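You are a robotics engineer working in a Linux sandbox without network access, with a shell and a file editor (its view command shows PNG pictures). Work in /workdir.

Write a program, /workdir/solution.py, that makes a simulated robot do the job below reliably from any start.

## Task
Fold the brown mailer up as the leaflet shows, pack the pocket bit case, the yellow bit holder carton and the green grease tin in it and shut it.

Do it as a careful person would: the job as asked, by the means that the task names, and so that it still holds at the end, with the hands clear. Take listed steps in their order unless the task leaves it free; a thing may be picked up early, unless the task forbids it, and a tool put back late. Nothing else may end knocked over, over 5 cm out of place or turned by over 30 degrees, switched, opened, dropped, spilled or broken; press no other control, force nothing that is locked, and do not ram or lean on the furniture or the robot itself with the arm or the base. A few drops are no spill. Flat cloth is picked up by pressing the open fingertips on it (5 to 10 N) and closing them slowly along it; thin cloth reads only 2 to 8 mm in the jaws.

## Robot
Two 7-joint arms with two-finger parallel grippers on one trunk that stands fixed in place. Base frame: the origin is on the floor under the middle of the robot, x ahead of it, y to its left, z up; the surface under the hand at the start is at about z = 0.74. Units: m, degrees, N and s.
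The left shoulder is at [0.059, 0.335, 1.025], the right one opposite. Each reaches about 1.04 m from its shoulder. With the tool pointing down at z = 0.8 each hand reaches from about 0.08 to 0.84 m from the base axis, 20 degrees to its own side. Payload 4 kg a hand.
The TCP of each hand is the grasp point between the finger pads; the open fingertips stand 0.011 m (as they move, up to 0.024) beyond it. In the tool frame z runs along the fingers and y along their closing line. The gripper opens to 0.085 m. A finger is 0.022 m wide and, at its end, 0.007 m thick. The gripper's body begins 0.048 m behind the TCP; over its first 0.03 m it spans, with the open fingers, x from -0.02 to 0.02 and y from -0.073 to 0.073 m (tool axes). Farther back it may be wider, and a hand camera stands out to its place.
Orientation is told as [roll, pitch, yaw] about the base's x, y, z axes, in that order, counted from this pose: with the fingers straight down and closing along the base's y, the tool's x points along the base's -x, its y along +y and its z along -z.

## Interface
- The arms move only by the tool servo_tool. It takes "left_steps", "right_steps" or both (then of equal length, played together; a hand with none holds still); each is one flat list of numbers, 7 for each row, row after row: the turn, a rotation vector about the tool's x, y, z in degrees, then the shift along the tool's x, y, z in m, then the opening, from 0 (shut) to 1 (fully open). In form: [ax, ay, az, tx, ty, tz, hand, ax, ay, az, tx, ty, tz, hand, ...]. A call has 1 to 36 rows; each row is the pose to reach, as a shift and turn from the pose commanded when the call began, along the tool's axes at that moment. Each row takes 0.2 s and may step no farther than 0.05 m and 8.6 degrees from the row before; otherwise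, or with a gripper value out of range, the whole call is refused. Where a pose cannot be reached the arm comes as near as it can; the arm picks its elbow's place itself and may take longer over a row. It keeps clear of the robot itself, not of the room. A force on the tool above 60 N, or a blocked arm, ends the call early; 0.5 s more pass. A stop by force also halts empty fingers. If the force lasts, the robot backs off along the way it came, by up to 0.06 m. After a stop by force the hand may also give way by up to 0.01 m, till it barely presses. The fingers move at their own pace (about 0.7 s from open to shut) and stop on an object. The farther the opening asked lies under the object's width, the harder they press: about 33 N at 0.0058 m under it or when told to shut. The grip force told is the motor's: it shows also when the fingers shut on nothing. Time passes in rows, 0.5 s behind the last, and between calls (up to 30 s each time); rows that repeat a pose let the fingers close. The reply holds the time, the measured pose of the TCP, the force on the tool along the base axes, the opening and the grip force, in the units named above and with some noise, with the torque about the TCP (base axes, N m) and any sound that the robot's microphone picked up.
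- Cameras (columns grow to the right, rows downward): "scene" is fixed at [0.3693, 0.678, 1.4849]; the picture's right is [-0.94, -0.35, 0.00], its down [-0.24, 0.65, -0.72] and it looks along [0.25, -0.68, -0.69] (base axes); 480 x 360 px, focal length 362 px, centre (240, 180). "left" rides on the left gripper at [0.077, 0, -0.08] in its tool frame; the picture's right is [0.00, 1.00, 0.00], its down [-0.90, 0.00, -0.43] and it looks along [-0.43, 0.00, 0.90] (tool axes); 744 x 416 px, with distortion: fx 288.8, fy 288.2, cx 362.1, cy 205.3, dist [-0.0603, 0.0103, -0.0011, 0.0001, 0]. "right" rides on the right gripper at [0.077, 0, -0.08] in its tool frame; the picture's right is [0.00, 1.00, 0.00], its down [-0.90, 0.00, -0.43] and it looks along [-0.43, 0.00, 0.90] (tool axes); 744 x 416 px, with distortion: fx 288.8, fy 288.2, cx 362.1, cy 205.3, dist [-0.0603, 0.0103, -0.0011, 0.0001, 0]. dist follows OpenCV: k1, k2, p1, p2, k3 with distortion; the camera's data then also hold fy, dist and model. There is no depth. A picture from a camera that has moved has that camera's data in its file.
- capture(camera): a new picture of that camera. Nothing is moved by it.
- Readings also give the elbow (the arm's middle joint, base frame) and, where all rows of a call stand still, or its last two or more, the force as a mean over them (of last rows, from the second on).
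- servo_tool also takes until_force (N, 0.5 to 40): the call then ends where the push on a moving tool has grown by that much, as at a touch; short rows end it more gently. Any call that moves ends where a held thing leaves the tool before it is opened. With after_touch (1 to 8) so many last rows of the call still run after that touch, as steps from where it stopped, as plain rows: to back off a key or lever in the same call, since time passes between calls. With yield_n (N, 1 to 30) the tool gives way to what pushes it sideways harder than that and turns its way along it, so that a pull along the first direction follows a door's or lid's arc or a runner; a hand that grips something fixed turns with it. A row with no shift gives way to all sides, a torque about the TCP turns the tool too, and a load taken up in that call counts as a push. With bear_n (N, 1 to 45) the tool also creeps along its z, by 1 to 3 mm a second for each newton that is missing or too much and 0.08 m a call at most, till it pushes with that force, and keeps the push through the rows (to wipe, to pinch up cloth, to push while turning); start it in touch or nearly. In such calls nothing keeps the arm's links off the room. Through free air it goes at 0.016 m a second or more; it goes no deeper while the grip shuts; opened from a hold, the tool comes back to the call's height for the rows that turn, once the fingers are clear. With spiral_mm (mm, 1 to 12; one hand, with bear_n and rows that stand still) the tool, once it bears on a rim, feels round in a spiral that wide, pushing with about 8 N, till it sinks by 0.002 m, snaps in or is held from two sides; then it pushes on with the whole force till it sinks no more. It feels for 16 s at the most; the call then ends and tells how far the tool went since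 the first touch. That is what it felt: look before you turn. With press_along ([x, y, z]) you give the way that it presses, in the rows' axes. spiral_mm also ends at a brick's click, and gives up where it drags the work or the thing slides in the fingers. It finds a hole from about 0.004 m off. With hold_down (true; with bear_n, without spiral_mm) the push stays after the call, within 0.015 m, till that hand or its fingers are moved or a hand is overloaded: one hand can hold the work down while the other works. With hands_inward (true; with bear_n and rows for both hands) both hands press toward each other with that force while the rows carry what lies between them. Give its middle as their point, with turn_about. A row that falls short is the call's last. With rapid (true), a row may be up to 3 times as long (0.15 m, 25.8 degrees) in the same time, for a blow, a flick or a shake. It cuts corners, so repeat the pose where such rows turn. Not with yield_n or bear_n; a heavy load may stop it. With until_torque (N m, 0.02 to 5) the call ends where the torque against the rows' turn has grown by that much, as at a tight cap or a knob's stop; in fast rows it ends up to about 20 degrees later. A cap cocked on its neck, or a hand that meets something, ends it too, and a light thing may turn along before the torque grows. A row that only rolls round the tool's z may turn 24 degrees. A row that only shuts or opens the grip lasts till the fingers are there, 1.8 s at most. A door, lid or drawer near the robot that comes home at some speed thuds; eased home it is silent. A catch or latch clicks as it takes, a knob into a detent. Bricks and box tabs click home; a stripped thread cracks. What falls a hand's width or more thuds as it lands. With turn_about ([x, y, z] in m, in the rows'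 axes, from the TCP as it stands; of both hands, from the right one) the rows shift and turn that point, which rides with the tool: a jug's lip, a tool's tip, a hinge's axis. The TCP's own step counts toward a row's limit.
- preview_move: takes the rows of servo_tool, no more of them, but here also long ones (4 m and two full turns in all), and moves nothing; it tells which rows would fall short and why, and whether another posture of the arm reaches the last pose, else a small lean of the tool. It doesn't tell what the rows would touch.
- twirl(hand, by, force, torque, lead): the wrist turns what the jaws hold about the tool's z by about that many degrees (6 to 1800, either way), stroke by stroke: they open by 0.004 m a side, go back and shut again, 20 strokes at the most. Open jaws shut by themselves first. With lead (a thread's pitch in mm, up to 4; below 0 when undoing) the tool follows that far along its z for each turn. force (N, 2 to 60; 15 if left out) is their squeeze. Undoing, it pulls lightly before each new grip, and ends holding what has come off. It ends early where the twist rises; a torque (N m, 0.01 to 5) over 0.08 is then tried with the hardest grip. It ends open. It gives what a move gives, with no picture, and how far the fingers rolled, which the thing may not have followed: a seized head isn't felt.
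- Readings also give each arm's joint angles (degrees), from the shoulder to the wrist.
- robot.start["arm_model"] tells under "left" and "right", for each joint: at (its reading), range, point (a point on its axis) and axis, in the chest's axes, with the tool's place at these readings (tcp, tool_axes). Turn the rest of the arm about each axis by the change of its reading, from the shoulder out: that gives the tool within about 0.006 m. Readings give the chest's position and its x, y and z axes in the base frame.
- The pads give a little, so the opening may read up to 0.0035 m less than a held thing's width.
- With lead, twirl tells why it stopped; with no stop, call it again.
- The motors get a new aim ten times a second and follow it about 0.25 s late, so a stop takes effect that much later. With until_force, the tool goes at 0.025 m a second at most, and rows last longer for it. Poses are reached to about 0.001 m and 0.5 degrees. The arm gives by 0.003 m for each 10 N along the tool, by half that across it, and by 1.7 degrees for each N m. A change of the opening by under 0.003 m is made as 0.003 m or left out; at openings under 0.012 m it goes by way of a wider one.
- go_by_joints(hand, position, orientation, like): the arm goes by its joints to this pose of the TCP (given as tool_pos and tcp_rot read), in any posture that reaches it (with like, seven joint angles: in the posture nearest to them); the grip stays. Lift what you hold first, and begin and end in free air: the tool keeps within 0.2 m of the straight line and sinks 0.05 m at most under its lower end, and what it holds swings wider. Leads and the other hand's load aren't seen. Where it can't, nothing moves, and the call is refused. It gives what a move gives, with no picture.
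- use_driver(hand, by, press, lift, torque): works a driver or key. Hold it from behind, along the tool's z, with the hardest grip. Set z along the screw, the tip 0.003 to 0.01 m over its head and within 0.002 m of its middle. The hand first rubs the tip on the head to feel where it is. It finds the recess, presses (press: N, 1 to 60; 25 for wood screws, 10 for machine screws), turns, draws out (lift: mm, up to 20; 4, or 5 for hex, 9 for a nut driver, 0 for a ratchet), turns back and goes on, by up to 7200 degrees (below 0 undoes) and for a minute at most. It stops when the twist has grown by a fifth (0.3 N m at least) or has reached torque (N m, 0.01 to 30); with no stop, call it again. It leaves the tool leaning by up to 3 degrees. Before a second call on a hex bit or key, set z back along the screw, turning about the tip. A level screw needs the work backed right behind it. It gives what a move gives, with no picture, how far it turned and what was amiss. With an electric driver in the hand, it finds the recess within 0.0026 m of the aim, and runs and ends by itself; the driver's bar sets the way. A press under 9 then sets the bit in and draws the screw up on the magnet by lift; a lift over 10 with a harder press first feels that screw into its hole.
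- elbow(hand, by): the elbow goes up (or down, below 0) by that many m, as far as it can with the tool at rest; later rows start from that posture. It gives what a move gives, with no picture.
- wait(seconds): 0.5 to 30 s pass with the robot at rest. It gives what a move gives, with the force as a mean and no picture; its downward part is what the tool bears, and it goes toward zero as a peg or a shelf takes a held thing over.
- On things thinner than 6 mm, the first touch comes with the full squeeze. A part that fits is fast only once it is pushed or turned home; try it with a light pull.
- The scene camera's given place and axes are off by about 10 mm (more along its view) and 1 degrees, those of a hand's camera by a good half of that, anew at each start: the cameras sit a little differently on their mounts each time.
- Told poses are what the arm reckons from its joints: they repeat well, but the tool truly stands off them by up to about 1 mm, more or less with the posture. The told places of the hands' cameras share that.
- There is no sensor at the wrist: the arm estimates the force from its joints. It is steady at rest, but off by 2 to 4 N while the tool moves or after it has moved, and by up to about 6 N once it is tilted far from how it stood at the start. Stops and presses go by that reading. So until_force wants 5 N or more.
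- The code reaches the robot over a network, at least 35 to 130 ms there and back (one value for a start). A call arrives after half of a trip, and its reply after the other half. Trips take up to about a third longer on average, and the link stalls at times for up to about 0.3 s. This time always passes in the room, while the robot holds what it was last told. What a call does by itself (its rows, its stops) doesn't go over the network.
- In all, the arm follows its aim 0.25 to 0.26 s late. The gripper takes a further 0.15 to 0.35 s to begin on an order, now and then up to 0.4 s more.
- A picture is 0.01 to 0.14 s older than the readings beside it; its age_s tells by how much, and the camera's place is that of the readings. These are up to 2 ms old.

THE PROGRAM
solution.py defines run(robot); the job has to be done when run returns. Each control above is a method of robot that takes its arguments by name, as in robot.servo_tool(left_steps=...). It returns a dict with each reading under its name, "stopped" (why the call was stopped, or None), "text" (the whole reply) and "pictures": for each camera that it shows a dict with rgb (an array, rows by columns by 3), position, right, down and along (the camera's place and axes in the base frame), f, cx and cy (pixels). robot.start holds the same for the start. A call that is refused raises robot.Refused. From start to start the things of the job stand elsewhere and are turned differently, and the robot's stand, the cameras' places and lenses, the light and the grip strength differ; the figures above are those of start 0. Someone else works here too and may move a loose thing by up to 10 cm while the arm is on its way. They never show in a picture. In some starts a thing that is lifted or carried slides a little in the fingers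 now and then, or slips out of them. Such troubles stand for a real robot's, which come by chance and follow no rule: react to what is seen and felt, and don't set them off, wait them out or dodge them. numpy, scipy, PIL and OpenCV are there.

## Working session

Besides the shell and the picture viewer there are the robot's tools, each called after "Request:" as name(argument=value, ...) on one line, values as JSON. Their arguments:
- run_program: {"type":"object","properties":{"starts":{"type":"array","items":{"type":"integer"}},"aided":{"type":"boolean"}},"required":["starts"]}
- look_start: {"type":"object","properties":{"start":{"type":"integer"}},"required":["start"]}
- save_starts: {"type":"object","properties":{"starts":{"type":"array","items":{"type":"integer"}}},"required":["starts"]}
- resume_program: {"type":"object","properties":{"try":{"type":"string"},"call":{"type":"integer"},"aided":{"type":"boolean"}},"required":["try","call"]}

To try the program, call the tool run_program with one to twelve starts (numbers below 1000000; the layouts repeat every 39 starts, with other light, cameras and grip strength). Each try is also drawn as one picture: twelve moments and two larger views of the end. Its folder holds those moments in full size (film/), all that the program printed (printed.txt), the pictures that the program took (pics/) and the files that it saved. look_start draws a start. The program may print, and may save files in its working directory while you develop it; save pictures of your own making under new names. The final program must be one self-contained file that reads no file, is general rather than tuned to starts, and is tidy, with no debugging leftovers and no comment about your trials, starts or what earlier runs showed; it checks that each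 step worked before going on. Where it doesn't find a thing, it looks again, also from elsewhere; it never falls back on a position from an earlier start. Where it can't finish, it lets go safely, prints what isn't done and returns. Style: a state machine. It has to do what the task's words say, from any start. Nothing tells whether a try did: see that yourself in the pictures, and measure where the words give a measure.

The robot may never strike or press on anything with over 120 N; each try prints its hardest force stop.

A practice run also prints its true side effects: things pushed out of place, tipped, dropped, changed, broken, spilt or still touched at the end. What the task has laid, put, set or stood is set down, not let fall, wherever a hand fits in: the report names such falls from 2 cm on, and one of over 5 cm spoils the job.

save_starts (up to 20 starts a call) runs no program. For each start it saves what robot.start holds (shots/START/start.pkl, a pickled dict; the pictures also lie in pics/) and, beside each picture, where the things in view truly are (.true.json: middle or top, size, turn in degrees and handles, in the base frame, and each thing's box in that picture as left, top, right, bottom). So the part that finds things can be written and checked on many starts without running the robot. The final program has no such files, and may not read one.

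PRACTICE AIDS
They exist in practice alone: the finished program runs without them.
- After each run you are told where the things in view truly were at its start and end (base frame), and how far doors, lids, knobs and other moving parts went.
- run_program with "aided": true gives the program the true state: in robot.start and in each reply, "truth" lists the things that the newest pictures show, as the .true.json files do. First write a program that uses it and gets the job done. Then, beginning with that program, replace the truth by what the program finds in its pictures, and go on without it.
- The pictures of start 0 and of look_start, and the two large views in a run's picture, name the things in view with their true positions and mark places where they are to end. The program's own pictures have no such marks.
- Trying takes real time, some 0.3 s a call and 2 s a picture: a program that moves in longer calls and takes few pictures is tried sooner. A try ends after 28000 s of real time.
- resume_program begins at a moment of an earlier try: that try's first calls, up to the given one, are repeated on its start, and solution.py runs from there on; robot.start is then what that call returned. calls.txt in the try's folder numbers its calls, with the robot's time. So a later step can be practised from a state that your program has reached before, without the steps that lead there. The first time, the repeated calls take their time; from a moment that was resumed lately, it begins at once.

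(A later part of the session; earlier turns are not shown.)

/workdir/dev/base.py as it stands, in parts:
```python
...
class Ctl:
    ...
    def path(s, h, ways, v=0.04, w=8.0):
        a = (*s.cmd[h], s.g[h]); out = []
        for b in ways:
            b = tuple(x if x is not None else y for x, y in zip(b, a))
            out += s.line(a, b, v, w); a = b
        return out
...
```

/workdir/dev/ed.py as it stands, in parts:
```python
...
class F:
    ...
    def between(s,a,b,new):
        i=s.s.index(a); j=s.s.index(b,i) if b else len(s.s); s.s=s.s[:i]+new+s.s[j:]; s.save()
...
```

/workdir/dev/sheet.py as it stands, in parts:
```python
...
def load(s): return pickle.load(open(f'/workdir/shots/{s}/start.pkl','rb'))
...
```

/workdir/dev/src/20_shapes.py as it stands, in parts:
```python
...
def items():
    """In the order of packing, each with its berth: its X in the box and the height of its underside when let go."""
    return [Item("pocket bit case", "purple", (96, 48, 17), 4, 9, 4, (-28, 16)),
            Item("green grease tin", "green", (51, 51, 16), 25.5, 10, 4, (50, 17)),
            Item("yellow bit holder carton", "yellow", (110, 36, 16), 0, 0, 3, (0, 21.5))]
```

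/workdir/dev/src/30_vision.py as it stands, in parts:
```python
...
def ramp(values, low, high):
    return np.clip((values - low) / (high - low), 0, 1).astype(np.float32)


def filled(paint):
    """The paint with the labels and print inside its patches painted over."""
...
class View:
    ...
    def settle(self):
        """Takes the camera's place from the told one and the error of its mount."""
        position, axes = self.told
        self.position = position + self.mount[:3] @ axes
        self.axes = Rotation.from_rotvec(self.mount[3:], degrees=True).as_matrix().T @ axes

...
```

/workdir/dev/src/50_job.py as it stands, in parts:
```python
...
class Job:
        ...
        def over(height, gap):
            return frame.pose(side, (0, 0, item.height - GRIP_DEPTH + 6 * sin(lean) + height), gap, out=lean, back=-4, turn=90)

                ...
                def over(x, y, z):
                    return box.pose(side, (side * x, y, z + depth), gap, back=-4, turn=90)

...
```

```bash
cd /workdir; sed -n 250,560p dev/src/50_job.py; cat dev/src/60_run.py
```

```text
                state = self.crease_side_wall if state == self.lock_side_wall else state
        print("The mailer is folded, packed and shut.")

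    # States

    def survey(self):
        """Finds the things and the table's edge, and learns how each hand camera sits from pictures of the blank."""
        arms, box = self.arms, self.box
        views = {side: [View(self.robot.start["pictures"][NAME[side]], self.cameras[side])] for side in NAME}
        for side in NAME:
            arms.jump(side, parked(side))
        self.find(box, views[LEFT] + views[RIGHT])
        x, y, _ = box.frame.point(0, 50, 0)
        middle = Frame(np.clip(x, 450, 590), np.clip(y, -90, 90), -90)
        for side in NAME:
            for pose in (parked(side), lookout(Frame(self.box["x"], middle.y, -90), side), middle.pose(side, (50, -50, 220), 40, turn=5),
                         middle.pose(side, (60, 0, 200), 40, out=20, turn=90), middle.pose(side, (80, 10, 170), 40, turn=175)):
                arms.go(side, pose)
                views[side].append(self.look(side))
            arms.go(side, middle.pose(side, (200, -30, 220), 40, turn=90), parked(side))
        self.calibrate(views[LEFT] + views[RIGHT])
        for view in views[LEFT] + views[RIGHT]:
            self.table.add(view)
        self.edge = self.table.front_edge()
        for item in self.items:
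            self.find(item, [view for pair in zip(*views.values()) for view in pair])
        return self.make_room

    def calibrate(self, views):
        mounts = [camera.mount for camera in self.cameras.values()]
        fit = refine(self.box, views, {"x": 20, "y": 20, "yaw": 5}, (20, 14, 9, 6, 4, 3, 2, 2), mounts)
        require(fit > 0.7, "the pictures of the blank do not agree")

    def make_room(self):
        """Moves items that lie in the way of the folding, or too far off for an upright hand."""
        box, table = self.box, self.table
        work = Frame(self.workplace(), 0, -90)
        swept = [vec(*[work.point(x, y, 0) for x in (-295, 295) for y in (-50, 15)])]
        turn = wrap(-90 - box["yaw"])
        stations = [(*box.frame.point(0, 40, 0)[:2], box["yaw"] + part * turn) for part in ((0, 0.6) if abs(turn) > 70 else (0,))]
        stations += [(self.edge + 78, 0, box["yaw"] + turn), (work.x + 40, 0, box["yaw"] + turn)]
        for first, last in zip(stations, stations[1:]):
            for x, y, yaw in np.linspace(first, last, 20):
                swept += box.placed(np.r_[Frame(x, y, yaw).point(0, -40, 0)[:2], 0, yaw, box.values[4:]])[0]
        needed = table.covered(swept)
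        for item in self.items:
            if table.distance(needed)[table.covered(item.parts()) > 0].min() > 8 and self.grasp(item)[2] == 0:
                continue
            side = self.pick(item)
            taken = needed | table.covered([other.parts()[0] for other in self.items if other is not item])
            free = table.bare | (table.distance(table.covered(item.parts())) < 12)
            room = table.distance(taken | (1 - free))
            span = np.linalg.norm(table.cells[..., :2] - (59, -side * 335), axis=-1)
            merit = np.minimum(room, item.size + 30) - 0.03 * np.linalg.norm(table.cells - item.frame.origin, axis=-1)
            merit[(span > 685) | (-side * table.cells[..., 1] < 200)] = -np.inf
            shift = table.cells.reshape(-1, 3)[merit.argmax()] - item.frame.origin
            self.carry(self.arms.shifted(side, shift))
            self.arms.go(side, self.arms.shifted(side, vec(0, 0, 1.5 - item["z"])), step=6)
            item.lay()
            self.unload(item.width + 14, (0, 0, 70))
            self.arms.go(side, upright(self.arms.aim[side][0] + (-40, 0, 70), -side * 120, 40), parked(side))
        return self.lift_back_wall

    def lift_back_wall(self):
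        """Tips the blank over the table's edge to get a finger under the lid, and bends the back wall up."""
        arms = self.arms
        self.drag(self.edge + 38, 7, 6)
        box, self.unsure = self.box.frame, {"back": 46}
        arms.play({LEFT: [box.pose(LEFT, (160, 220, 100), 0, out=72, turn=90)], RIGHT: [box.pose(RIGHT, (0, -102, z), OPEN) for z in (40, 6)]})
        arms.go(RIGHT, box.pose(RIGHT, (0, -102, 3 - 0.42 * (91 + self.edge - box.x)), OPEN), step=5)
        arms.go(LEFT, under_lid(box, 19, 130), under_lid(box, 19))
        arms.go(RIGHT, box.pose(RIGHT, (0, -102, 0), OPEN), step=5)
        floor = [box.pose(RIGHT, (-10, -15, z), OPEN, back=-15, spot=(11, 0)) for z in (50, 20, 4)]
        arms.go(RIGHT, box.pose(RIGHT, (0, -102, 50), OPEN), *floor[:2])
        arms.go(RIGHT, floor[2], step=5)
        arms.press(RIGHT, 30)
        arms.arc(LEFT, lambda angle: under_lid(box, angle), 20, 102)
        arms.arc(LEFT, lambda angle: under_lid(box, angle), 102, 32)
        arms.go(LEFT, under_lid(box, 32, 140))
        self.slide(self.edge + 88)
        self.inspect(RIGHT)
        require(self.box["back"] > 30, "the back wall has not come up")
        return self.crease_back_wall

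    def crease_back_wall(self):
        """Folds the back wall far over, so that it springs back to nearly upright."""
        arms, box = self.arms, self.box.frame
        start, self.unsure = self.box["back"] - 16, {"back": 76}
        flap = [box.pose(RIGHT, (180, 5, z), 80, out=35, turn=90, spot=(-11, 0)) for z in (70, 7)]
        arms.play({RIGHT: flap, LEFT: [under_lid(box, start, 140), under_lid(box, start)]})
        arms.press(RIGHT, 40)
        arms.arc(LEFT, lambda angle: under_lid(box, angle), start, 146)
        arms.wait(9)
        arms.arc(LEFT, lambda angle: under_lid(box, angle), 146, 62)
        arms.go(LEFT, under_lid(box, 62, 170), under_lid(box, 62, 220), lookout(box, LEFT))
        arms.withdraw(RIGHT, (0, 0, 80))
        self.inspect(RIGHT)
        require(self.box["back"] > 64, "the back wall does not stay up")
        return self.fold_front_wall

    def fold_front_wall(self):
        """Folds the front wall, which overhangs the table's edge, far over."""
        arms = self.arms
        if not 68 < self.box["x"] - self.edge < 91 or abs(self.box["yaw"] + 90) > 5:
            self.drag(self.edge + 82, 12, 8)
        box = self.box.frame
        start, self.unsure = max(self.box["front"] - 15, 0), {"front": 93, ("front ear", RIGHT): -35, ("front ear", LEFT): -35}
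        floor = [box.pose(RIGHT, (x, y, z), OPEN, back=-10, spot=(11, 0)) for x, y, z in ((160, -10, 110), (45, 16, 90), (45, 16, 7))]
        arms.play({RIGHT: floor, LEFT: [lookout(box, LEFT), box.pose(LEFT, (140, -120, 100), 0, back=-10)]})
        arms.press(RIGHT, 40)
        position, axes, _ = under_front(box, start)
        arms.go(LEFT, *[(position + box.axes @ shift, axes, 0) for shift in ((0, -20, 70), (0, -20, 0), (0, -10, 0))])
        arms.arc(LEFT, lambda angle: under_front(box, angle), start, 167)
        arms.wait(9)
        arms.arc(LEFT, lambda angle: under_front(box, angle), 167, 75)
        arms.go(LEFT, arms.shifted(LEFT, vec(0, 0, 70)), lookout(box, LEFT))
        self.slide(self.workplace())
        self.box["back"] -= 3
        self.inspect(RIGHT)
        require(self.box["front"] > 85, "the front wall does not stay up")
        return self.fold_ears

    def fold_ears(self):
        arms = self.arms
        for side, (ear, end) in itertools.product(NAME, (("back ear", 1), ("front ear", -1))):
            if self.box[ear, side] < 60:
                self.hold(-side, "front")
                box = self.inspect(side)
                start, self.unsure = min(self.box[ear, side] - 12, -22), {(ear, side): 80}
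                way = [(190, 20, 90), (180, 80, 40)] if end > 0 else [(190, -20, 90), (180, -115, 40), (112, -115, 19)]
                arms.go(side, *[box.pose(side, point, 0, out=45) for point in way])
                arms.arc(side, lambda angle: behind_ear(box, side, end, angle), start, 150, by=10)
                arms.wait(2)
                arms.arc(side, lambda angle: behind_ear(box, side, end, angle), 150, 55, by=12)
                arms.go(side, arms.shifted(side, box.axes @ (side * 50, 0, 50)))
                self.inspect(side)
                require(self.box[ear, side] > 60, f"the {NAME[side]} {ear} does not stay in")
        return self.lift_flaps

    def lift_flaps(self):
        """Rubs the end of each side flap off the table with a finger pad, so that a fingertip fits under it."""
        arms = self.arms
        for side in (RIGHT, LEFT):
            if self.box["inner", side] < 14:
                self.hold(-side, "front")
                box, self.unsure = self.inspect(side), {("inner", side): 24}

                def pad(x, z, out=12):
                    return box.pose(side, (x, -24, z), OPEN, out=out, spot=(0, OPEN / 2))

                arms.go(side, pad(227, 50), pad(227, 8))
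                arms.go(side, pad(226, -0.5), pad(214, -0.5), pad(212, 10), pad(207, 20, 16), pad(199, 30, 24), step=3.5)
                arms.go(side, pad(187, 42, 32), pad(180, 48, 36), step=6)
                arms.go(side, pad(215, 45, 30), pad(235, 80, 30))
                self.inspect(side)
                require(self.box["inner", side] >= 14, f"the {NAME[side]} side flap has not come off the table")
        return self.crease_side_wall

    def crease_side_wall(self):
        """Stands a side flap up against the ears and bends it in right above the outer wall, to crease the wall's narrow top."""
        arms, side = self.arms, LEFT if self.locked else RIGHT
        self.hold(-side, "side" if self.locked else "lid")
        box, self.unsure = self.inspect(side), {("outer", side): 48, ("top", side): 50, ("inner", side): 28}

        def follow(step, *points):
            arms.go(side, *[beside_wall(box, side, *point) for point in points], step=step)

        if self.box["outer", side] < 25:
            follow(45, (290, 90, 30), (240, 30), (235, 8), (205, 8))
            follow(12, (200, 22), (190, 50), (170, 77), (140, 97), (110, 104), (80, 102), (120, 100, 55), (160, 82, 60))
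        follow(20, (185, 65, 60), (160, 40, 60))
        follow(10, (135, 50, 60), (120, 62, 60), (104, 69, 55), (98, 71, 50))
        follow(3, (92, 71, 42), (86, 67, 28), (81, 60, 8), (77, 51, -8), (77, 42, -20), (77, 42, -20))
        follow(12, (77, 52, -8), (82, 66, 10), (105, 76, 35), (135, 70, 45), (175, 70))
        self.inspect(side)
        require(self.box["outer", side] > 30 and self.box["top", side] + self.box["inner", side] > 50, f"the {NAME[side]} side flap does not stay bent")
        return self.lock_side_wall

    def lock_side_wall(self):
        """Rolls the inner wall over the ears, pinches it to the outer wall and pushes its tab down into the slot."""
        arms, side = self.arms, LEFT if self.locked else RIGHT
        self.hold(-side, "side" if self.locked else "lid")
        box, clicks = self.inspect(side), arms.clicks
        self.unsure = {(part, side): LOCKED[part] for part in ("outer", "top", "inner")}

        def follow(step, *points):
            arms.go(side, *[beside_wall(box, side, *point) for point in points], step=step)

        def astride(z, gap):
            return box.pose(side, (94.9, -14, z), gap)

        follow(45, (200, 70, 55, 52), (175, 26, 62, 52))
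        follow(6, (146, 22, 62, 52), (130, 32, 60, 46), (114, 41, 56, 44), (96, 44, 48, 48), (95, 42, 38, 62))
        follow(5, (95, 40, 23, 53), (95, 30, 10, 43), (96, 17, 0, 30))
        follow(2, (98, 16, 0, 23), (99.5, 19, 0, 17), (100.5, 24, 0, 12))
        arms.go(side, *[astride(25, 0)] * 6)
        for height in range(27, 39, 2):
            if arms.gap(side) > 10.5:
                arms.go(side, astride(height, 0), step=0.7)
        require(arms.gap(side) < 12, f"the {NAME[side]} inner wall does not come home")
        arms.bear(side, [arms.aim[side]] * 8, 40)
        arms.grip(side, 24)
        arms.withdraw(side, (0, 0, 70))
        arms.go(side, astride(75, 24), *[astride(75, 0)] * 4, astride(64, 0))
        arms.press(side, 22)
        if arms.clicks == clicks:
            arms.press(side, 42)
        arms.withdraw(side, (0, 0, 40))
        arms.go(side, box.pose(side, (130, -45, 120), 0, out=15))
        if arms.clicks > clicks:
            fixed = {**{(part, side): angle for part, angle in LOCKED.items()}, "front": 89.3, "back": 89.3}
            for hinge, angle in fixed.items():
                self.box[hinge], self.slack[hinge] = angle, 0.3
            self.unsure = {("outer", side): LOCKED["outer"]}
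        self.inspect(side)
        require(self.box["outer", side] > 84, f"the {NAME[side]} side wall has not locked")
        self.locked.append(side)
        return self.pack if len(self.locked) == 2 else self.crease_side_wall

    def pack(self):
        """Lays the case and the tin side by side on the floor and the carton on both."""
        arms = self.arms
        for item in self.items:
            if item not in self.packed:
                for side in NAME:
                    self.release(side)
                side = self.pick(item)
                box, gap = self.inspect(-side), item.width - item.squeeze
                depth = item.height - GRIP_DEPTH

                def over(x, y, z):
                    return box.pose(side, (side * x, y, z + depth), gap, back=-4, turn=90)

                x, z = item.berth
                y = box.local(item.frame.origin)[1]
                self.carry(over(side * max(245, side * box.local(item.frame.origin)[0]), y, 30), over(side * 245, -20, 30), over(side * 200, -20, 76))
                self.carry(over(x, -17, 76))
                aside, slid = 6 * np.sign(x), box.local(item.frame.origin)[0] - x
                x -= slid * (abs(slid) > 4)
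                arms.go(side, over(x + aside, -7, 66), over(x + aside, -7, 42), step=8, carrying=True)
                arms.go(side, over(x + aside, -7, z), over(x, -7, z), step=4, carrying=True)
                self.unload(item.width + 4, (0, 0, 50), box.axes @ (0, -25, 75))
                item.values[:] = *box.point(item.berth[0], -7, 0)[:2], z - 13 if z < 20 else 19.8, box.yaw, 0, 0
                require(self.measure(item, side, {"x": 5, "y": 5, "z": 1, "yaw": 5}), f"the {item.name} does not lie in the box")
                self.packed.append(item)
                arms.go(side, box.pose(side, (190, -50, 130), 40, out=10, turn=80))
                self.inspect(side)
        return self.fold_tuck

    def fold_tuck(self):
        arms, side = self.arms, RIGHT
        self.hold(-side, "side")
        box = self.inspect(side)
        start, self.unsure = self.box["tuck"], {"tuck": 63}
        arms.go(side, box.pose(side, (220, 0, 200), 50, out=35, turn=160), box.pose(side, (200, 30, 210), 50, out=45, turn=270),
                on_tuck(box, side, start, 50, 110), on_tuck(box, side, start, 50))
        arms.go(side, *[on_tuck(box, side, start, 0)] * 4)
        arms.arc(side, lambda angle: on_tuck(box, side, angle, 0), start, 112)
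        arms.wait(4)
        arms.arc(side, lambda angle: on_tuck(box, side, angle, 0), 112, 62, by=8)
        arms.grip(side, 30)
        arms.go(side, on_tuck(box, side, 62, 30, 110), box.pose(side, (220, 20, 200), 0, out=45, turn=200))
        self.inspect(side)
        require(self.box["tuck"] > 45, "the tuck flap does not stay bent")
        return self.fold_wings

    def fold_wings(self):
        """Pinches each wing flat onto the lid, so that it springs back to square."""
        arms = self.arms
        for side in (RIGHT, LEFT):
            if self.box["wing", side] < 87:
                self.hold(-side, "side")
                box, self.unsure = self.inspect(side), {("wing", side): 94}
                arms.go(side, box.pose(side, (220, 60, 170), 0, out=55, turn=90), at_wing(box, side, 200, 30, 0), at_wing(box, side, 170, 30, 0))
                arms.arc(side, lambda angle: behind_wing(box, side, angle), -25, 145, by=8)
                arms.go(side, at_wing(box, side, 54, -12, 20), *[at_wing(box, side, 54, -1.4, 0)] * 5)
                arms.go(side, at_wing(box, side, 54, -12, 20), *[behind_wing(box, side, angle) for angle in (145, 145, 130, 115, 100, 85, 70)],
                        at_wing(box, side, 190, -35, 45))
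                self.inspect(side)
                require(self.box["wing", side] >= 87, f"the {NAME[side]} wing does not stay bent")
        return self.shut_lid

    def shut_lid(self):
        """Brings the lid down with wings and tuck flap inside, while the left hand presses on its wall."""
        arms = self.arms
        for side in NAME:
            self.release(side)
        box = self.inspect(LEFT)
        arms.go(LEFT, *[box.pose(LEFT, (66.3 + 0.6 * z, 0, z), 70, out=22, turn=turn) for z, turn in ((230, 90), (230, 180), (230, 270), (63, 270))])
        arms.press(LEFT, 25)
        box, self.unsure = self.inspect(RIGHT), {"lid": 90}
        above = [box.pose(RIGHT, (40, 23, z), 50, turn=90, spot=(0, 25)) for z in (215, 185, 150)]
        arms.go(RIGHT, box.pose(RIGHT, (190, 10, 230), 50, out=30, turn=90), *above[:2])
        arms.go(RIGHT, above[2], astride_tuck(box, RIGHT, 2), step=6)
        arms.arc(RIGHT, lambda angle: astride_tuck(box, RIGHT, angle), 2, 68, by=2.3)
        arms.go(RIGHT, over_lid(box, RIGHT, 69, -15))
        arms.arc(RIGHT, lambda angle: over_lid(box, RIGHT, angle), 70, 88, by=2)
        arms.press(RIGHT, 15)
        arms.withdraw(RIGHT, (0, 0, 70))
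        arms.go(RIGHT, lookout(box, RIGHT))
        arms.withdraw(LEFT, (0, 0, 70))
        arms.go(LEFT, box.pose(LEFT, (200, 0, 200), 40, out=25, turn=160), lookout(box, LEFT))
        arms.wait(3)
        self.box["tuck"] = self.box["wing", LEFT] = self.box["wing", RIGHT] = 90
        self.inspect(RIGHT)
        require(self.box["lid"] > 86, "the lid does not stay shut")
        return None




def run(robot):
    job = Job(robot)
    job.run(job.survey)
```

```bash
cd /workdir; cat dev/devjob.py; cat dev/t2.py dev/vis.py dev/ed.py dev/res.py dev/show.py
```

```text
import pickle, time, traceback, sys
SHORT = {'front wall': 'front', 'back wall': 'back', 'lid': 'lid', 'tuck flap': 'tuck'}
for _s, _n in NAME.items():
    SHORT.update({f'{_n} {a}': (b, _s) for a, b in (('front ear', 'front ear'), ('back ear', 'back ear'), ('outer wall', 'outer'), ('wall top', 'top'), ('inner wall', 'inner'), ('lid wing', 'wing'))})
def short(k): return k[0].upper() if isinstance(k, str) else NAME[k[1]][0] + ''.join(w[0] for w in k[0].split())
EDGES = [(589, 17, 450), (518, -30, 400), (545, 2, 400), (600, 86, 450), (613, 48, 400), (537, 25, 400), (540, 36, 400), (528, -25, 400), (487, 11, 400), (596, 27, 450), (559, 102, 450), (566, -179, 400), (591, 38, 450), (550, 40, 450), (552, -58, 450), (477, -59, 350), (507, -52, 400), (561, -5, 450), (565, -1, 400), (612, 33, 450), (522, 84, 400), (560, -155, 400), (541, -7, 400), (567, -32, 400), (568, 92, 450), (436, 14, 300), (500, 30, 400), (382, -81, 300), (601, 41, 450), (500, -129, 400), (564, -47, 400), (616, 98, 450), (519, 31, 400), (539, 1, 400), (572, -107, 400), (584, 40, 400), (531, 46, 400), (566, -29, 450), (582, 8, 450)]
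def things(reply):
    t = reply.get('truth', [])
    if isinstance(t, dict): t = t.get('things', t)
    return {x['name']: x for x in t}
class Tap:
    """Wraps the robot: counts calls, keeps truth, logs."""
    def __init__(s, robot):
        s.r, s.start, s.Refused, s.known, s.fresh, s.calls, s.n = robot, robot.start, robot.Refused, things(robot.start), {}, [], 0
    total = 0
    def __getattr__(s, name):
        def call(**k):
            rep = getattr(s.r, name)(**k); s.total += 1; s.fresh = things(rep); s.known.update(s.fresh)
            if name == 'capture': s.pic = rep['pictures'][k['camera']]
            else:
                s.n += 1; fr = sys._getframe(1); where = []
                while fr:
                    if isinstance(fr.f_locals.get('self'), Job): where.append(f'{fr.f_code.co_name}:{fr.f_lineno}')
                    fr = fr.f_back
                s.calls.append(dict(n=s.n, where=where[::-1], hands=[h for h in ('left', 'right') if h + '_steps' in k], known=dict(s.known), fresh=list(s.fresh), reply={a: b for a, b in rep.items() if a not in ('pictures', 'truth')}))
            return rep
        return call
class DevJob(Job):
    TRUTH = False
    def __init__(self, robot):
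        super().__init__(Tap(robot)); self.looks = []; self.out = open('log.txt', 'w')
    def say(self, *a): print(*a, file=self.out, flush=True)
    def look(self, side):
        snap = self.snapshot(); v = super().look(side); t = self.robot
        self.looks.append(dict(side=side, n=t.n, pic={k: x for k, x in t.pic.items() if k != 'rgb'}, png=cv2.imencode('.png', np.ascontiguousarray(t.pic['rgb'][:, :, ::-1]))[1], known=dict(t.known), fresh=list(t.fresh), by=sys._getframe(1).f_code.co_name,
                               state=self.state.__name__, box=self.box.values.copy(), items=[i.values.copy() for i in self.items], slack=dict(self.slack), mount=self.cameras[side].mount.copy(), green=self.cameras[side].green, snap=snap))
        return v
    def true_box(self):
        k, b = self.robot.known, mailer(); m = k['brown mailer']; b.values[:] = self.box.values
        b['x'], b['y'], b['yaw'] = 1000 * m['centre'][0], 1000 * m['centre'][1], (m['yaw'] + 270) % 360 - 270
        for n, key in SHORT.items():
            if 'brown mailer ' + n in k: b[key] = k['brown mailer ' + n]['now']
        return b
    def see(self, side):
        ok = True; expected = dict(self.unsure)
        try: super().see(side)
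        except Trouble:
            ok = False
            if not self.TRUTH: raise
            self.unsure = {}
        finally:
            self.looks[-1].update(expected=dict(expected), seen=self.box.values.copy())
            if self.robot.known:
                t = self.true_box(); e = self.box.values - t.values
                self.say(f"#{len(self.looks) - 1} n{self.robot.n} {self.state.__name__} {NAME[side][0]} {'' if ok else 'LOST'} at {t['x']:.0f} {t['y']:.0f} {t['yaw']:.0f} err {e[0]:.1f} {e[1]:.1f} {e[3]:.1f} |", *[f'{short(k)}{t[k]:.0f}{d:+.0f}' for k, d in zip(t.keys[6:], e[6:]) if k in dict(expected) or abs(d) > 4])
        if self.TRUTH: self.box.values[:] = t.values
        return self.box.frame
    def item_error(self, item, tag):
        m = self.robot.known.get(item.name)
        if not m: return
        c = item.values[:3] + (0, 0, TABLE + item.height / 2) - 1000 * vec(*m['centre'])
        self.say(f"#{len(self.looks) - 1} n{self.robot.n} {tag} {item.paint} at {(1000 * vec(*m['centre']) - (0, 0, TABLE)).round()} tilt {m['tilt']} err {c.round(1)} {0 if item.round else (item['yaw'] - m['yaw'] + 90) % 180 - 90:.1f} pitch {item['pitch']:.1f} {'' if item.name in self.robot.fresh else 'stale'}")
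    def find(self, body, views):
        super().find(body, views)
        if body is not self.box: self.item_error(body, 'find')
    def measure(self, item, side, spreads):
        r = super().measure(item, side, spreads); self.item_error(item, f'measure {r}')
        return r or self.TRUTH
    def calibrate(self, views):
        super().calibrate(views); self.say('mounts', *[c.mount.round(1) for c in self.cameras.values()])
        if self.robot.known: self.say('calib err', (self.box.values - self.true_box().values)[[0, 1, 3]].round(1))
    def snapshot(self):
        return dict(n=self.robot.n, total=self.robot.total, state=self.state.__name__, box=self.box.values.tolist(), items=[i.values.tolist() for i in self.items], edge=float(self.edge or 0), holds=dict(self.holds), locked=list(self.locked), packed=len(self.packed), unsure=dict(self.unsure), slack=dict(self.slack),
                    cams={s: (c.mount.tolist(), tuple(map(float, c.green or ()))) for s, c in self.cameras.items()}, aim={s: (a[0].tolist(), a[1].tolist(), float(a[2])) for s, a in self.arms.aim.items()})
    def restore(self, d):
        self.box.values[:] = d['box']; self.edge, self.holds, self.locked, self.slack = d['edge'], d['holds'], d['locked'], d['slack']; self.packed = self.items[:d['packed']]; self.unsure = d.get('unsure', {})
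        for i, v in zip(self.items, d['items']): i.values[:] = v
        for s, (m, g) in d['cams'].items(): self.cameras[s].mount[:] = m; self.cameras[s].green = g
        self.arms.aim = {s: (vec(*a[0]), vec(*a[1]), a[2]) for s, a in d['aim'].items()}; self.robot.n = d['n']; self.robot.total = d['total']
        return getattr(self, d['state'])
RESUME, STOP, STRICT = None, None, False
class Halt(Exception): pass
def run(robot):
    import functools, inspect
    job = DevJob(robot); snaps = []; t0 = time.process_time()
    names = list(vars(Job)); names = names[names.index('survey'):]
    def wrap(f):
        @functools.wraps(f)
        def g():
            job.state = f
            snaps.append(job.snapshot()); job.say('==', f.__name__, 'n', job.robot.n, 't', job.arms.reply['t'], 'edge', job.edge)
            if f.__name__ == STOP: raise Halt
            try: return f()
            except (Trouble, robot.Refused) as e:
                w = [f'{x.name}:{x.lineno}' for x in traceback.extract_tb(e.__traceback__)[1:] if x.filename == g.__code__.co_filename]
                job.say('!! TROUBLE n', job.robot.n, str(e)[:300], w); print('n', job.robot.n, end=' ')
                if STRICT: print(str(e)[:200]); raise Halt
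                raise
        return g
    for n in names:
        if inspect.isfunction(getattr(Job, n)) and len(inspect.signature(getattr(job, n)).parameters) == 0 and n != 'run': setattr(job, n, wrap(getattr(job, n)))
    if RESUME: job.first = job.restore(RESUME)
    try: job.run(job.first if RESUME else job.survey)
    except Halt: print('HALT')
    except Exception as e: print('CRASH', job.state.__name__, 'n', job.robot.n, repr(e)[:300], [f'{f.name}:{f.lineno}' for f in traceback.extract_tb(e.__traceback__)[1:]])
    finally:
        pickle.dump(dict(looks=job.looks, calls=job.robot.calls, snaps=snaps), open('log.pkl', 'wb')); print('cpu', round(time.process_time() - t0))
# item regression over logged close looks:  t2.py [first run]
exec(open('/workdir/dev/vis.py').read())
import os
bad=[]; stats={}
for run in sorted(glob.glob('/workdir/runs/0[5-9]*')+glob.glob('/workdir/runs/1*')):
    if int(os.path.basename(run)[:3])<int(sys.argv[1]) or not os.path.exists(run+'/log.pkl'): continue
    L=pickle.load(open(run+'/log.pkl','rb'))['looks']; last=None
    for i,l in enumerate(L):
        if l['by'] not in('pick','overviews') or not l['known']: continue
        cam=Camera(); cam.mount[:]=l['mount']; cam.green=l['green']
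        pic=dict(l['pic'],rgb=cv2.imdecode(l['png'],1)[:,:,::-1]); v=None
        for it in items():
            t=l['known'].get(it.name)
            if not t or it.name not in l['fresh'] or t['centre'][2]>.749: continue
            c=1000*vec(*t['centre']); key=(it.name,tuple((c/3).round()),tuple((100*vec(*pic['position'])).round()))
            if np.linalg.norm(c-1000*vec(*pic['position']))>270 or key==last: continue
            v=v or View(pic,cam); px=v.project(c)
            if abs(px[0]-372)>150 or not 70<px[1]<300: continue
            last=key; it.values[:2]=c[:2]+30; f=spot(it,v,0 if it.round else 90); e=it.values[:2]-c[:2]
            stats.setdefault(it.paint,[]).append((f,np.linalg.norm(e)))
            if f<.65 or np.linalg.norm(e)>3.5:
                print(os.path.basename(run),i,it.paint,round(f,2),e.round(1))
                if len(bad)<8: im=image(pic); draw(im,v,it); bad.append(np.hstack([im[:,200:540],cv2.cvtColor((255*v.paints[it.paint]).astype(np.uint8),8)[:,200:540]])[40:380])
for k,s in stats.items(): s=np.array(s); print(k,len(s),'fit min/5%/50%',np.percentile(s[:,0],[0,5,50]),'err 50/95/100',np.percentile(s[:,1],[50,95,100]))
if bad: grid(bad,2,'/tmp/m.png')
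import sys, json, glob, pickle, time
exec(''.join(open(f).read() for f in sorted(glob.glob('/workdir/dev/src/[1-3]*.py'))))
sys.path.insert(0, '/workdir/dev'); from cam import loadpic
np.set_printoptions(precision=2, suppress=True, linewidth=170)
def image(pic):
    K = vec((pic['f'], 0, pic['cx']), (0, pic['fy'], pic['cy']), (0, 0, 1))
    return cv2.undistort(np.ascontiguousarray(pic['rgb'][:, :, ::-1]), K, vec(*pic['dist']))
def draw(im, view, body, k=1):
    pts, nor, _ = view.outline(body.placed(body.values)[0], 3)
    if not len(pts): return im
    px = view.project(pts); off, sure = view.edges(body.paint, px, nor, 2)
    for p, o, s in zip(px, off, sure):
        c = (255, 0, 0) if np.isnan(s) else (0, 255, 0) if s > .5 and abs(o) < 1.8 else (0, 0, 255)
        cv2.circle(im, tuple(((p + .5) * k * 16 - 8).astype(int).tolist()), 10, c, -1, cv2.LINE_AA, 4)
    return im
def grid(ims, cols, out):
    while len(ims) % cols: ims.append(ims[0] * 0)
    cv2.imwrite(out, cv2.vconcat([cv2.hconcat(ims[i:i + cols]) for i in range(0, len(ims), cols)]))
import sys
class F:
    def __init__(s,n): import glob; s.p=glob.glob(f'/workdir/dev/src/{n}_*.py')[0]; s.s=open(s.p).read()
    def sub(s,a,b):
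        assert s.s.count(a)==1,(s.s.count(a),a); s.s=s.s.replace(a,b); s.save()
    def between(s,a,b,new):
        i=s.s.index(a); j=s.s.index(b,i) if b else len(s.s); s.s=s.s[:i]+new+s.s[j:]; s.save()
    def save(s): open(s.p,'w').write(s.s)
import sys,pickle,glob,subprocess,os
run=glob.glob("/workdir/runs/%03d_start%s" % (int(sys.argv[1].split("_")[0]), (sys.argv[1].split("_")+["*"])[1]))[0]; L=pickle.load(open(run+'/log.pkl','rb')); w=sys.argv[2]
d=L['looks'][int(w)]['snap'] if w.isdigit() else [s for s in L['snaps'] if s['state']==w][0]
d.setdefault('total',d['n']+sum(l['n']<=d['n'] for l in L['looks']))
subprocess.run(['/workdir/dev/mk.sh','RESUME = '+repr(d),*sys.argv[3:]]); print(os.path.basename(run),'call',d['total'],d['state'],d['holds'])
# usage: show.py RUN look [look ...]  -> /tmp/m.png with believed (next look's) outlines
import sys,pickle,glob
exec(open('/workdir/dev/vis.py').read())
run=glob.glob("/workdir/runs/%03d_start%s" % (int(sys.argv[1].split("_")[0]), (sys.argv[1].split("_")+["*"])[1]))[0]; L=pickle.load(open(run+'/log.pkl','rb'))['looks']
ims=[]
for i in map(int,sys.argv[2:]):
    l=L[i]; n=L[min(i+1,len(L)-1)]
    cam=Camera(); cam.mount[:]=l['mount']; cam.green=l['green']
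    pic=dict(l['pic'],rgb=cv2.imdecode(l['png'],1)[:,:,::-1]); v=View(pic,cam)
    K=vec((v.focal[0],0,v.centre[0]),(0,v.focal[1],v.centre[1]),(0,0,1)); im=cv2.undistort(np.ascontiguousarray(pic['rgb'][:,:,::-1]),K,vec(*pic['dist']))
    b=mailer(); b.values[:]=l.get('seen',l['box']); bodies=[b] if l['by']=='see' else []
    if l['by']!='see':
        for it,val in zip(items(),n['items']): it.values[:]=val; bodies.append(it)
    for b in bodies:
        p,_,_=v.outline(b.parts(),5)
        for q in v.project(p): cv2.circle(im,tuple(map(int,q+.5)),1,(0,0,255),-1)
    cv2.putText(im,str(i),(5,20),0,.7,(0,255,255),2); ims.append(im)
if len(ims)%2 and len(ims)>1: ims.append(0*ims[0])
cv2.imwrite('/tmp/m.png',ims[0] if len(ims)==1 else np.vstack([np.hstack(ims[k:k+2]) for k in range(0,len(ims),2)]))
```

```bash
cd /workdir; time python3 dev/t2.py 50; ls runs | tail -20
```

```text
051_start15 52 green 0.94 [3.3 2.3]
051_start27 13 yellow 0.83 [ 1.1 -3.9]
051_start27 49 purple 0.57 [ 8.2 -1.5]
051_start27 63 yellow 0.85 [ 1.1 -4.9]
052_start10 11 green 0.56 [-0.4  1. ]
052_start4 23 yellow 0.62 [ 0.8 -4.1]
054_start21 57 yellow 0.59 [-1.3 -1. ]
054_start25 63 yellow 0.61 [-0.6  0.1]
054_start25 85 yellow 0.64 [-0.5  0. ]
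054_start25 88 yellow 0.63 [-0.5  0.2]
054_start4 67 yellow 0.64 [-1.5 -2.6]
purple 37 fit min/5%/50% [0.57 0.94 0.96] err 50/95/100 [0.8  2.12 8.37]
green 35 fit min/5%/50% [0.56 0.71 0.95] err 50/95/100 [1.1  2.2  4.02]
yellow 63 fit min/5%/50% [0.59 0.63 0.71] err 50/95/100 [0.68 3.35 5.05]
047_start3
048_start3
049_start3
050_start3
051_start11
051_start15
051_start27
051_start4
052_start0
052_start10
052_start11
052_start13
052_start17
052_start4
053_start31
053_start4
054_start21
054_start25
054_start37
054_start4
real	0m24.840s
user	0m26.093s
sys	0m1.215s
```

View /tmp/m.png

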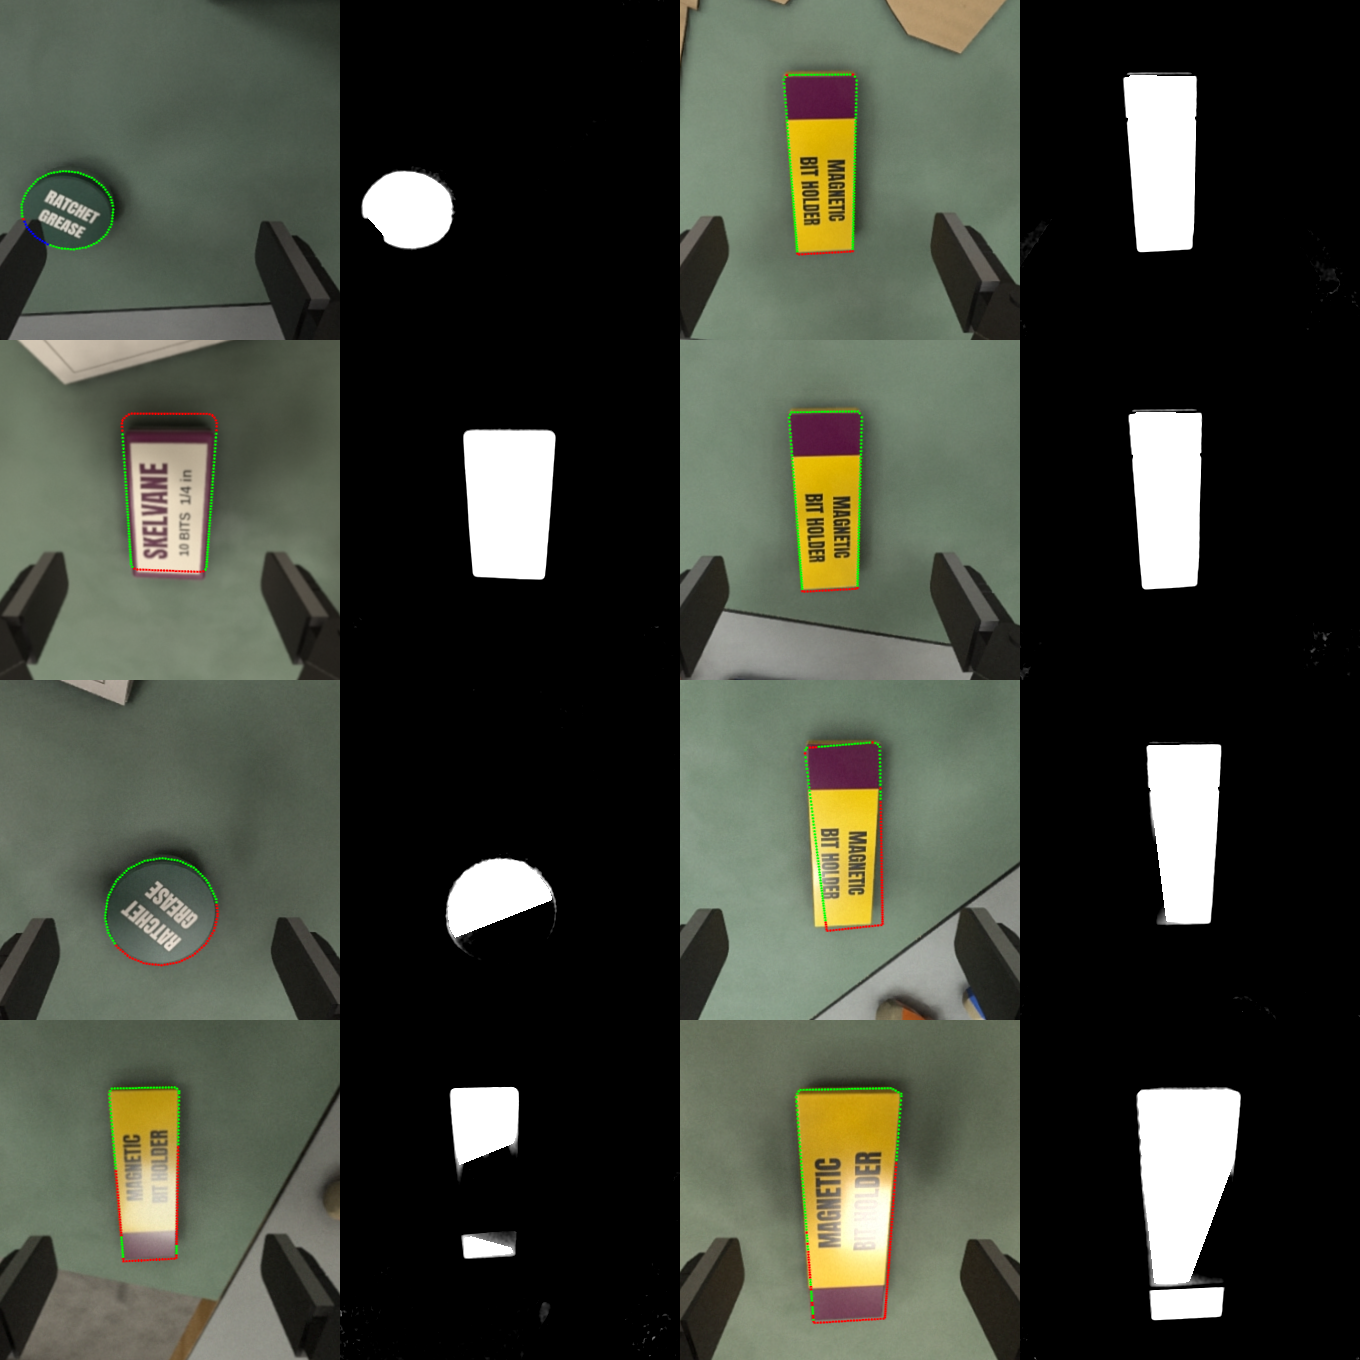

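```bash
cd /workdir; cat > /tmp/e.py <<'EOF'
import sys; sys.path.insert(0,'/workdir/dev')
from ed import F
j=F(30)
j.between('def filled(paint):','class Camera:','''def filled(paint, marks):
    """The patches of paint that hold marks, with their labels and print painted over."""
    patches, _ = cv2.findContours(cv2.dilate((paint > 0.5).astype(np.uint8), np.ones((5, 5))), cv2.RETR_EXTERNAL, cv2.CHAIN_APPROX_SIMPLE)
    inside = np.zeros_like(paint)
    for patch in patches:
        left, top, width, height = cv2.boundingRect(patch)
        if marks[top:top + height, left:left + width].sum() > 0.05 * width * height:
            cv2.fillConvexPoly(inside, cv2.convexHull(patch), 1)
    return np.maximum(paint * inside, cv2.erode(inside, np.ones((9, 9))))


''')
j.between('        purple, yellow = ramp(','        self.settle()','''        bare = light[self.table > 0.5]
        shine = ramp(light / (np.median(bare) if len(bare) else 255), 1.3, 1.5) * ramp(blue, -0.06, -0.12) * (red < 0.14)
        self.marks = {"card": ramp(red - blue, 0.08, 0.42) * (red - blue < 1.0) * (blue < 0),
                      "purple": ramp(np.minimum(red, blue + 0.12), 0.03, 0.2),
                      "green": ramp(red, -0.17, -0.28) * (blue < 0),
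                      "yellow": ramp(red - blue, 0.7, 1.1) * (red < 0.36)}
        pale = ramp(np.minimum(red, blue + 0.06), 0.03, 0.08)
        glared = {"purple": [pale], "yellow": [self.marks["purple"], pale, shine], "green": [ramp(red - blue, -0.04, -0.09) * (blue < 0)]}
        self.paints = dict(self.marks)
        for name, more in glared.items():
            self.paints[name] = filled(np.max([self.marks[name], *more], axis=0), self.marks[name])
''')
EOF
python3 /tmp/e.py; python3 dev/t2.py 50
```

```text
051_start15 52 green 0.94 [3.4 2.7]
051_start27 13 yellow 0.84 [ 1.1 -3.9]
051_start27 63 yellow 0.84 [ 1.1 -4.9]
purple 37 fit min/5%/50% [0.94 0.94 0.96] err 50/95/100 [0.66 1.64 2.05]
green 35 fit min/5%/50% [0.8  0.92 0.95] err 50/95/100 [1.21 2.18 4.34]
yellow 63 fit min/5%/50% [0.84 0.94 0.96] err 50/95/100 [0.78 2.97 5.04]
```

View /tmp/m.png

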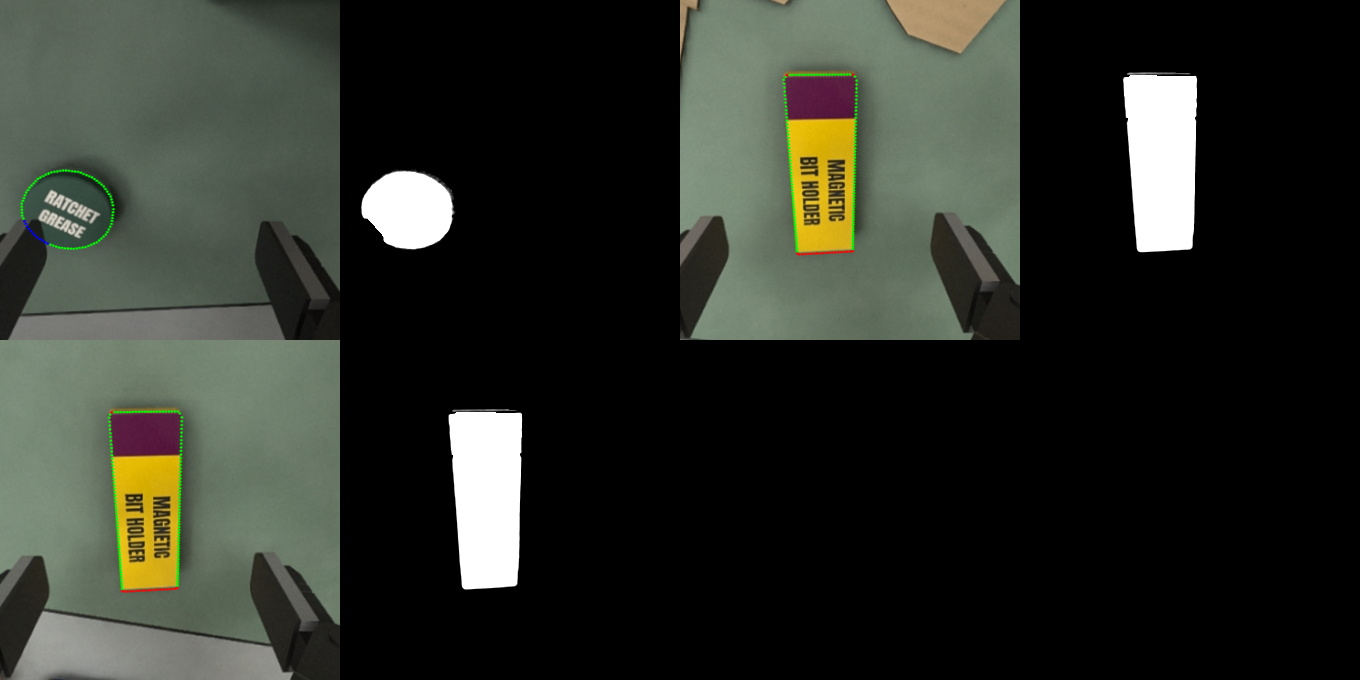

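```bash
cd /workdir; cat dev/t1.py; ls shots/0 shots/0/pics; python3 - <<'EOF'
import json,numpy as np
L=json.load(open('/workdir/dev/layouts.json'))
for k,l in L.items():
    s=''
    for n,(x,y,yaw) in l['items'].items():
        if not any(w in n for w in ('bit case','grease','carton')): continue
        x*=1000;y*=1000
        sy=335 if y>0 else -335
        d=np.hypot(x-59,y-sy); b=np.degrees(np.arctan2(y-sy,x-59))
        s+=f' | {n.split()[-1]:6s} {x:4.0f} {y:5.0f} d{d:4.0f} rel{((yaw-b+90)%180-90):4.0f}'
    print(f"{k:2s} e{l['edge']}",s)
EOF
```

```text
exec(open('/workdir/dev/vis.py').read())
L = json.load(open('dev/layouts.json')); t0 = time.time(); ims=[]; Q={}
for i in range(39):
    l = L[str(i)]
    for it,c in zip(items(), ('left', 'right','right')):
        p = loadpic(f'shots/{i}/pics/000_{c}.png'); v = View(p, Camera())
        m = mailer(); m['x'],m['y'],m['yaw']=1000*l['m'][0],1000*l['m'][1],l['m'][2]; refine(m,[v],{'yaw':0.3},mounts=[v.mount])
        q = spot(it, v, 0 if it.round else 90, lambda p: 300 < p[0] < 1000 and abs(p[1]) < 500); t = l['items'][it.name]
        e=np.hypot(it['x']-1000*t[0], it['y']-1000*t[1]); Q.setdefault(it.paint,[]).append(f'{q:.2f}/{e:.0f}')
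        if (q<0.7 or e>6) and len(ims)<16:
            px=v.project(vec(1000*t[0],1000*t[1],750)).round().astype(int); im=cv2.resize(image(p),None,fx=2,fy=2,interpolation=cv2.INTER_CUBIC); draw(im,v,it,2)
            im=cv2.getRectSubPix(im,(260,220),(2.*px[0],2.*px[1])); cv2.putText(im,f'{i} {q:.2f} {e:.0f}',(3,15),0,.5,(0,255,255)); ims.append(im)
for k in Q: print(k,' '.join(Q[k]))
grid(ims,6,'view/p.png'); print(time.time() - t0)
shots/0:
pics
start.pkl

shots/0/pics:
000_left.json
000_left.png
000_left.true.json
000_right.json
000_right.png
000_right.true.json
000_scene.json
000_scene.png
000_scene.true.json
0  e0.45  | case    532   337 d 473 rel -11 | carton  712  -355 d 653 rel -45 | tin     851  -303 d 793 rel  83
1  e0.4  | case    543   299 d 485 rel -88 | carton  510  -333 d 451 rel  33 | tin     740  -332 d 681 rel  51
2  e0.4  | case    517   359 d 459 rel  57 | carton  738  -197 d 693 rel  57 | tin     467  -307 d 409 rel  30
3  e0.45  | case    603   362 d 545 rel   6 | carton  787   -91 d 768 rel  -9 | tin     511  -199 d 472 rel -15
4  e0.4  | case    520   367 d 462 rel -55 | carton  609  -330 d 550 rel  44 | tin     738  -187 d 695 rel -47
5  e0.4  | case    727   310 d 668 rel  69 | carton  484  -296 d 427 rel  -7 | tin     755  -185 d 712 rel  71
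6  e0.4  | case    666   309 d 608 rel  -4 | carton  559  -302 d 501 rel -16 | tin     717  -313 d 658 rel  17
7  e0.4  | case    481   350 d 422 rel  46 | carton  533  -306 d 475 rel  79 | tin     721  -250 d 667 rel -47
8  e0.4  | case    698   327 d 639 rel  48 | carton  599  -297 d 541 rel -49 | tin     699  -191 d 656 rel -36
9  e0.45  | case    536   338 d 477 rel -26 | carton  552  -260 d 499 rel  63 | tin     661  -268 d 606 rel -82
10 e0.45  | case    672   423 d 619 rel -88 | carton  616  -202 d 573 rel -34 | tin     796  -104 d 772 rel  47
11 e0.4  | case    524   261 d 471 rel -71 | carton  584  -463 d 540 rel -24 | tin     777  -351 d 718 rel -38
12 e0.45  | case    758   310 d 699 rel -78 | carton  646  -274 d 590 rel -82 | tin     767  -281 d 710 rel  44
13 e0.45  | case    592   375 d 534 rel  -3 | carton  815  -342 d 756 rel -65 | tin     601  -365 d 543 rel -24
14 e0.45  | case    562   260 d 509 rel -69 | carton  587  -373 d 529 rel -29 | tin     729  -263 d 674 rel -22
15 e0.35000000000000003  | case    637   154 d 606 rel  57 | carton  409  -379 d 353 rel -82 | tin     761  -406 d 706 rel -26
16 e0.4  | case    491   334 d 432 rel -90 | carton  615  -307 d 557 rel -89 | tin     519  -360 d 461 rel -37
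17 e0.45  | case    553   295 d 496 rel  79 | carton  646  -331 d 587 rel  -7 | tin     764  -207 d 717 rel -49
18 e0.4  | case    661   268 d 606 rel  48 | carton  727  -207 d 680 rel -70 | tin     448  -244 d 400 rel -33
19 e0.45  | case    725   349 d 666 rel  28 | carton  557  -316 d 498 rel  86 | tin     783  -285 d 726 rel -23
20 e0.4  | case    548   380 d 491 rel -70 | carton  504  -263 d 451 rel  51 | tin     737  -205 d 690 rel  74
21 e0.4  | case    636   235 d 586 rel  78 | carton  498  -438 d 451 rel  32 | tin     679  -448 d 630 rel  58
22 e0.4  | case    654   299 d 596 rel  20 | carton  497  -328 d 438 rel -72 | tin     611  -317 d 552 rel -62
23 e0.4  | case    619   332 d 560 rel -62 | carton  630  -345 d 571 rel -24 | tin     755  -304 d 697 rel -11
24 e0.45  | case    564   428 d 513 rel  43 | carton  621  -258 d 567 rel -74 | tin     713  -138 d 683 rel  -7
25 e0.30000000000000004  | case    535   298 d 477 rel -27 | carton  545  -322 d 486 rel   6 | tin     646  -394 d 590 rel -81
26 e0.4  | case    667   373 d 609 rel -56 | carton  664  -362 d 606 rel  27 | tin     552  -239 d 502 rel  68
27 e0.30000000000000004  | case    579   225 d 532 rel   3 | carton  512  -303 d 454 rel -77 | tin     733  -273 d 677 rel -57
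28 e0.45  | case    747   391 d 690 rel -80 | carton  621  -301 d 563 rel -40 | tin     738  -249 d 684 rel -80
29 e0.4  | case    476   257 d 424 rel -82 | carton  688  -422 d 635 rel -38 | tin     592  -360 d 534 rel   7
30 e0.4  | case    574   228 d 526 rel  59 | carton  579  -354 d 520 rel  46 | tin     797  -341 d 738 rel -44
31 e0.45  | case    568   466 d 526 rel  72 | carton  740  -226 d 690 rel -36 | tin     804   -71 d 790 rel -69
32 e0.4  | case    554   340 d 495 rel   0 | carton  686  -237 d 635 rel  39 | tin     785  -255 d 730 rel  -8
33 e0.4  | case    474   387 d 418 rel  50 | carton  748  -261 d 693 rel  75 | tin     495  -348 d 436 rel -46
34 e0.4  | case    502   328 d 443 rel  69 | carton  596  -344 d 537 rel -56 | tin     779  -251 d 725 rel  49
35 e0.4  | case    590   293 d 533 rel -64 | carton  502  -297 d 445 rel  27 | tin     631  -256 d 577 rel -76
36 e0.4  | case    741   287 d 684 rel -37 | carton  556  -264 d 502 rel -79 | tin     683  -202 d 638 rel  81
37 e0.45  | case    569   277 d 513 rel  -8 | carton  910  -333 d 851 rel -52 | tin     677  -316 d 618 rel -69
38 e0.45  | case    517   292 d 460 rel -79 | carton  616  -349 d 557 rel  75 | tin     753  -324 d 694 rel -24
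```

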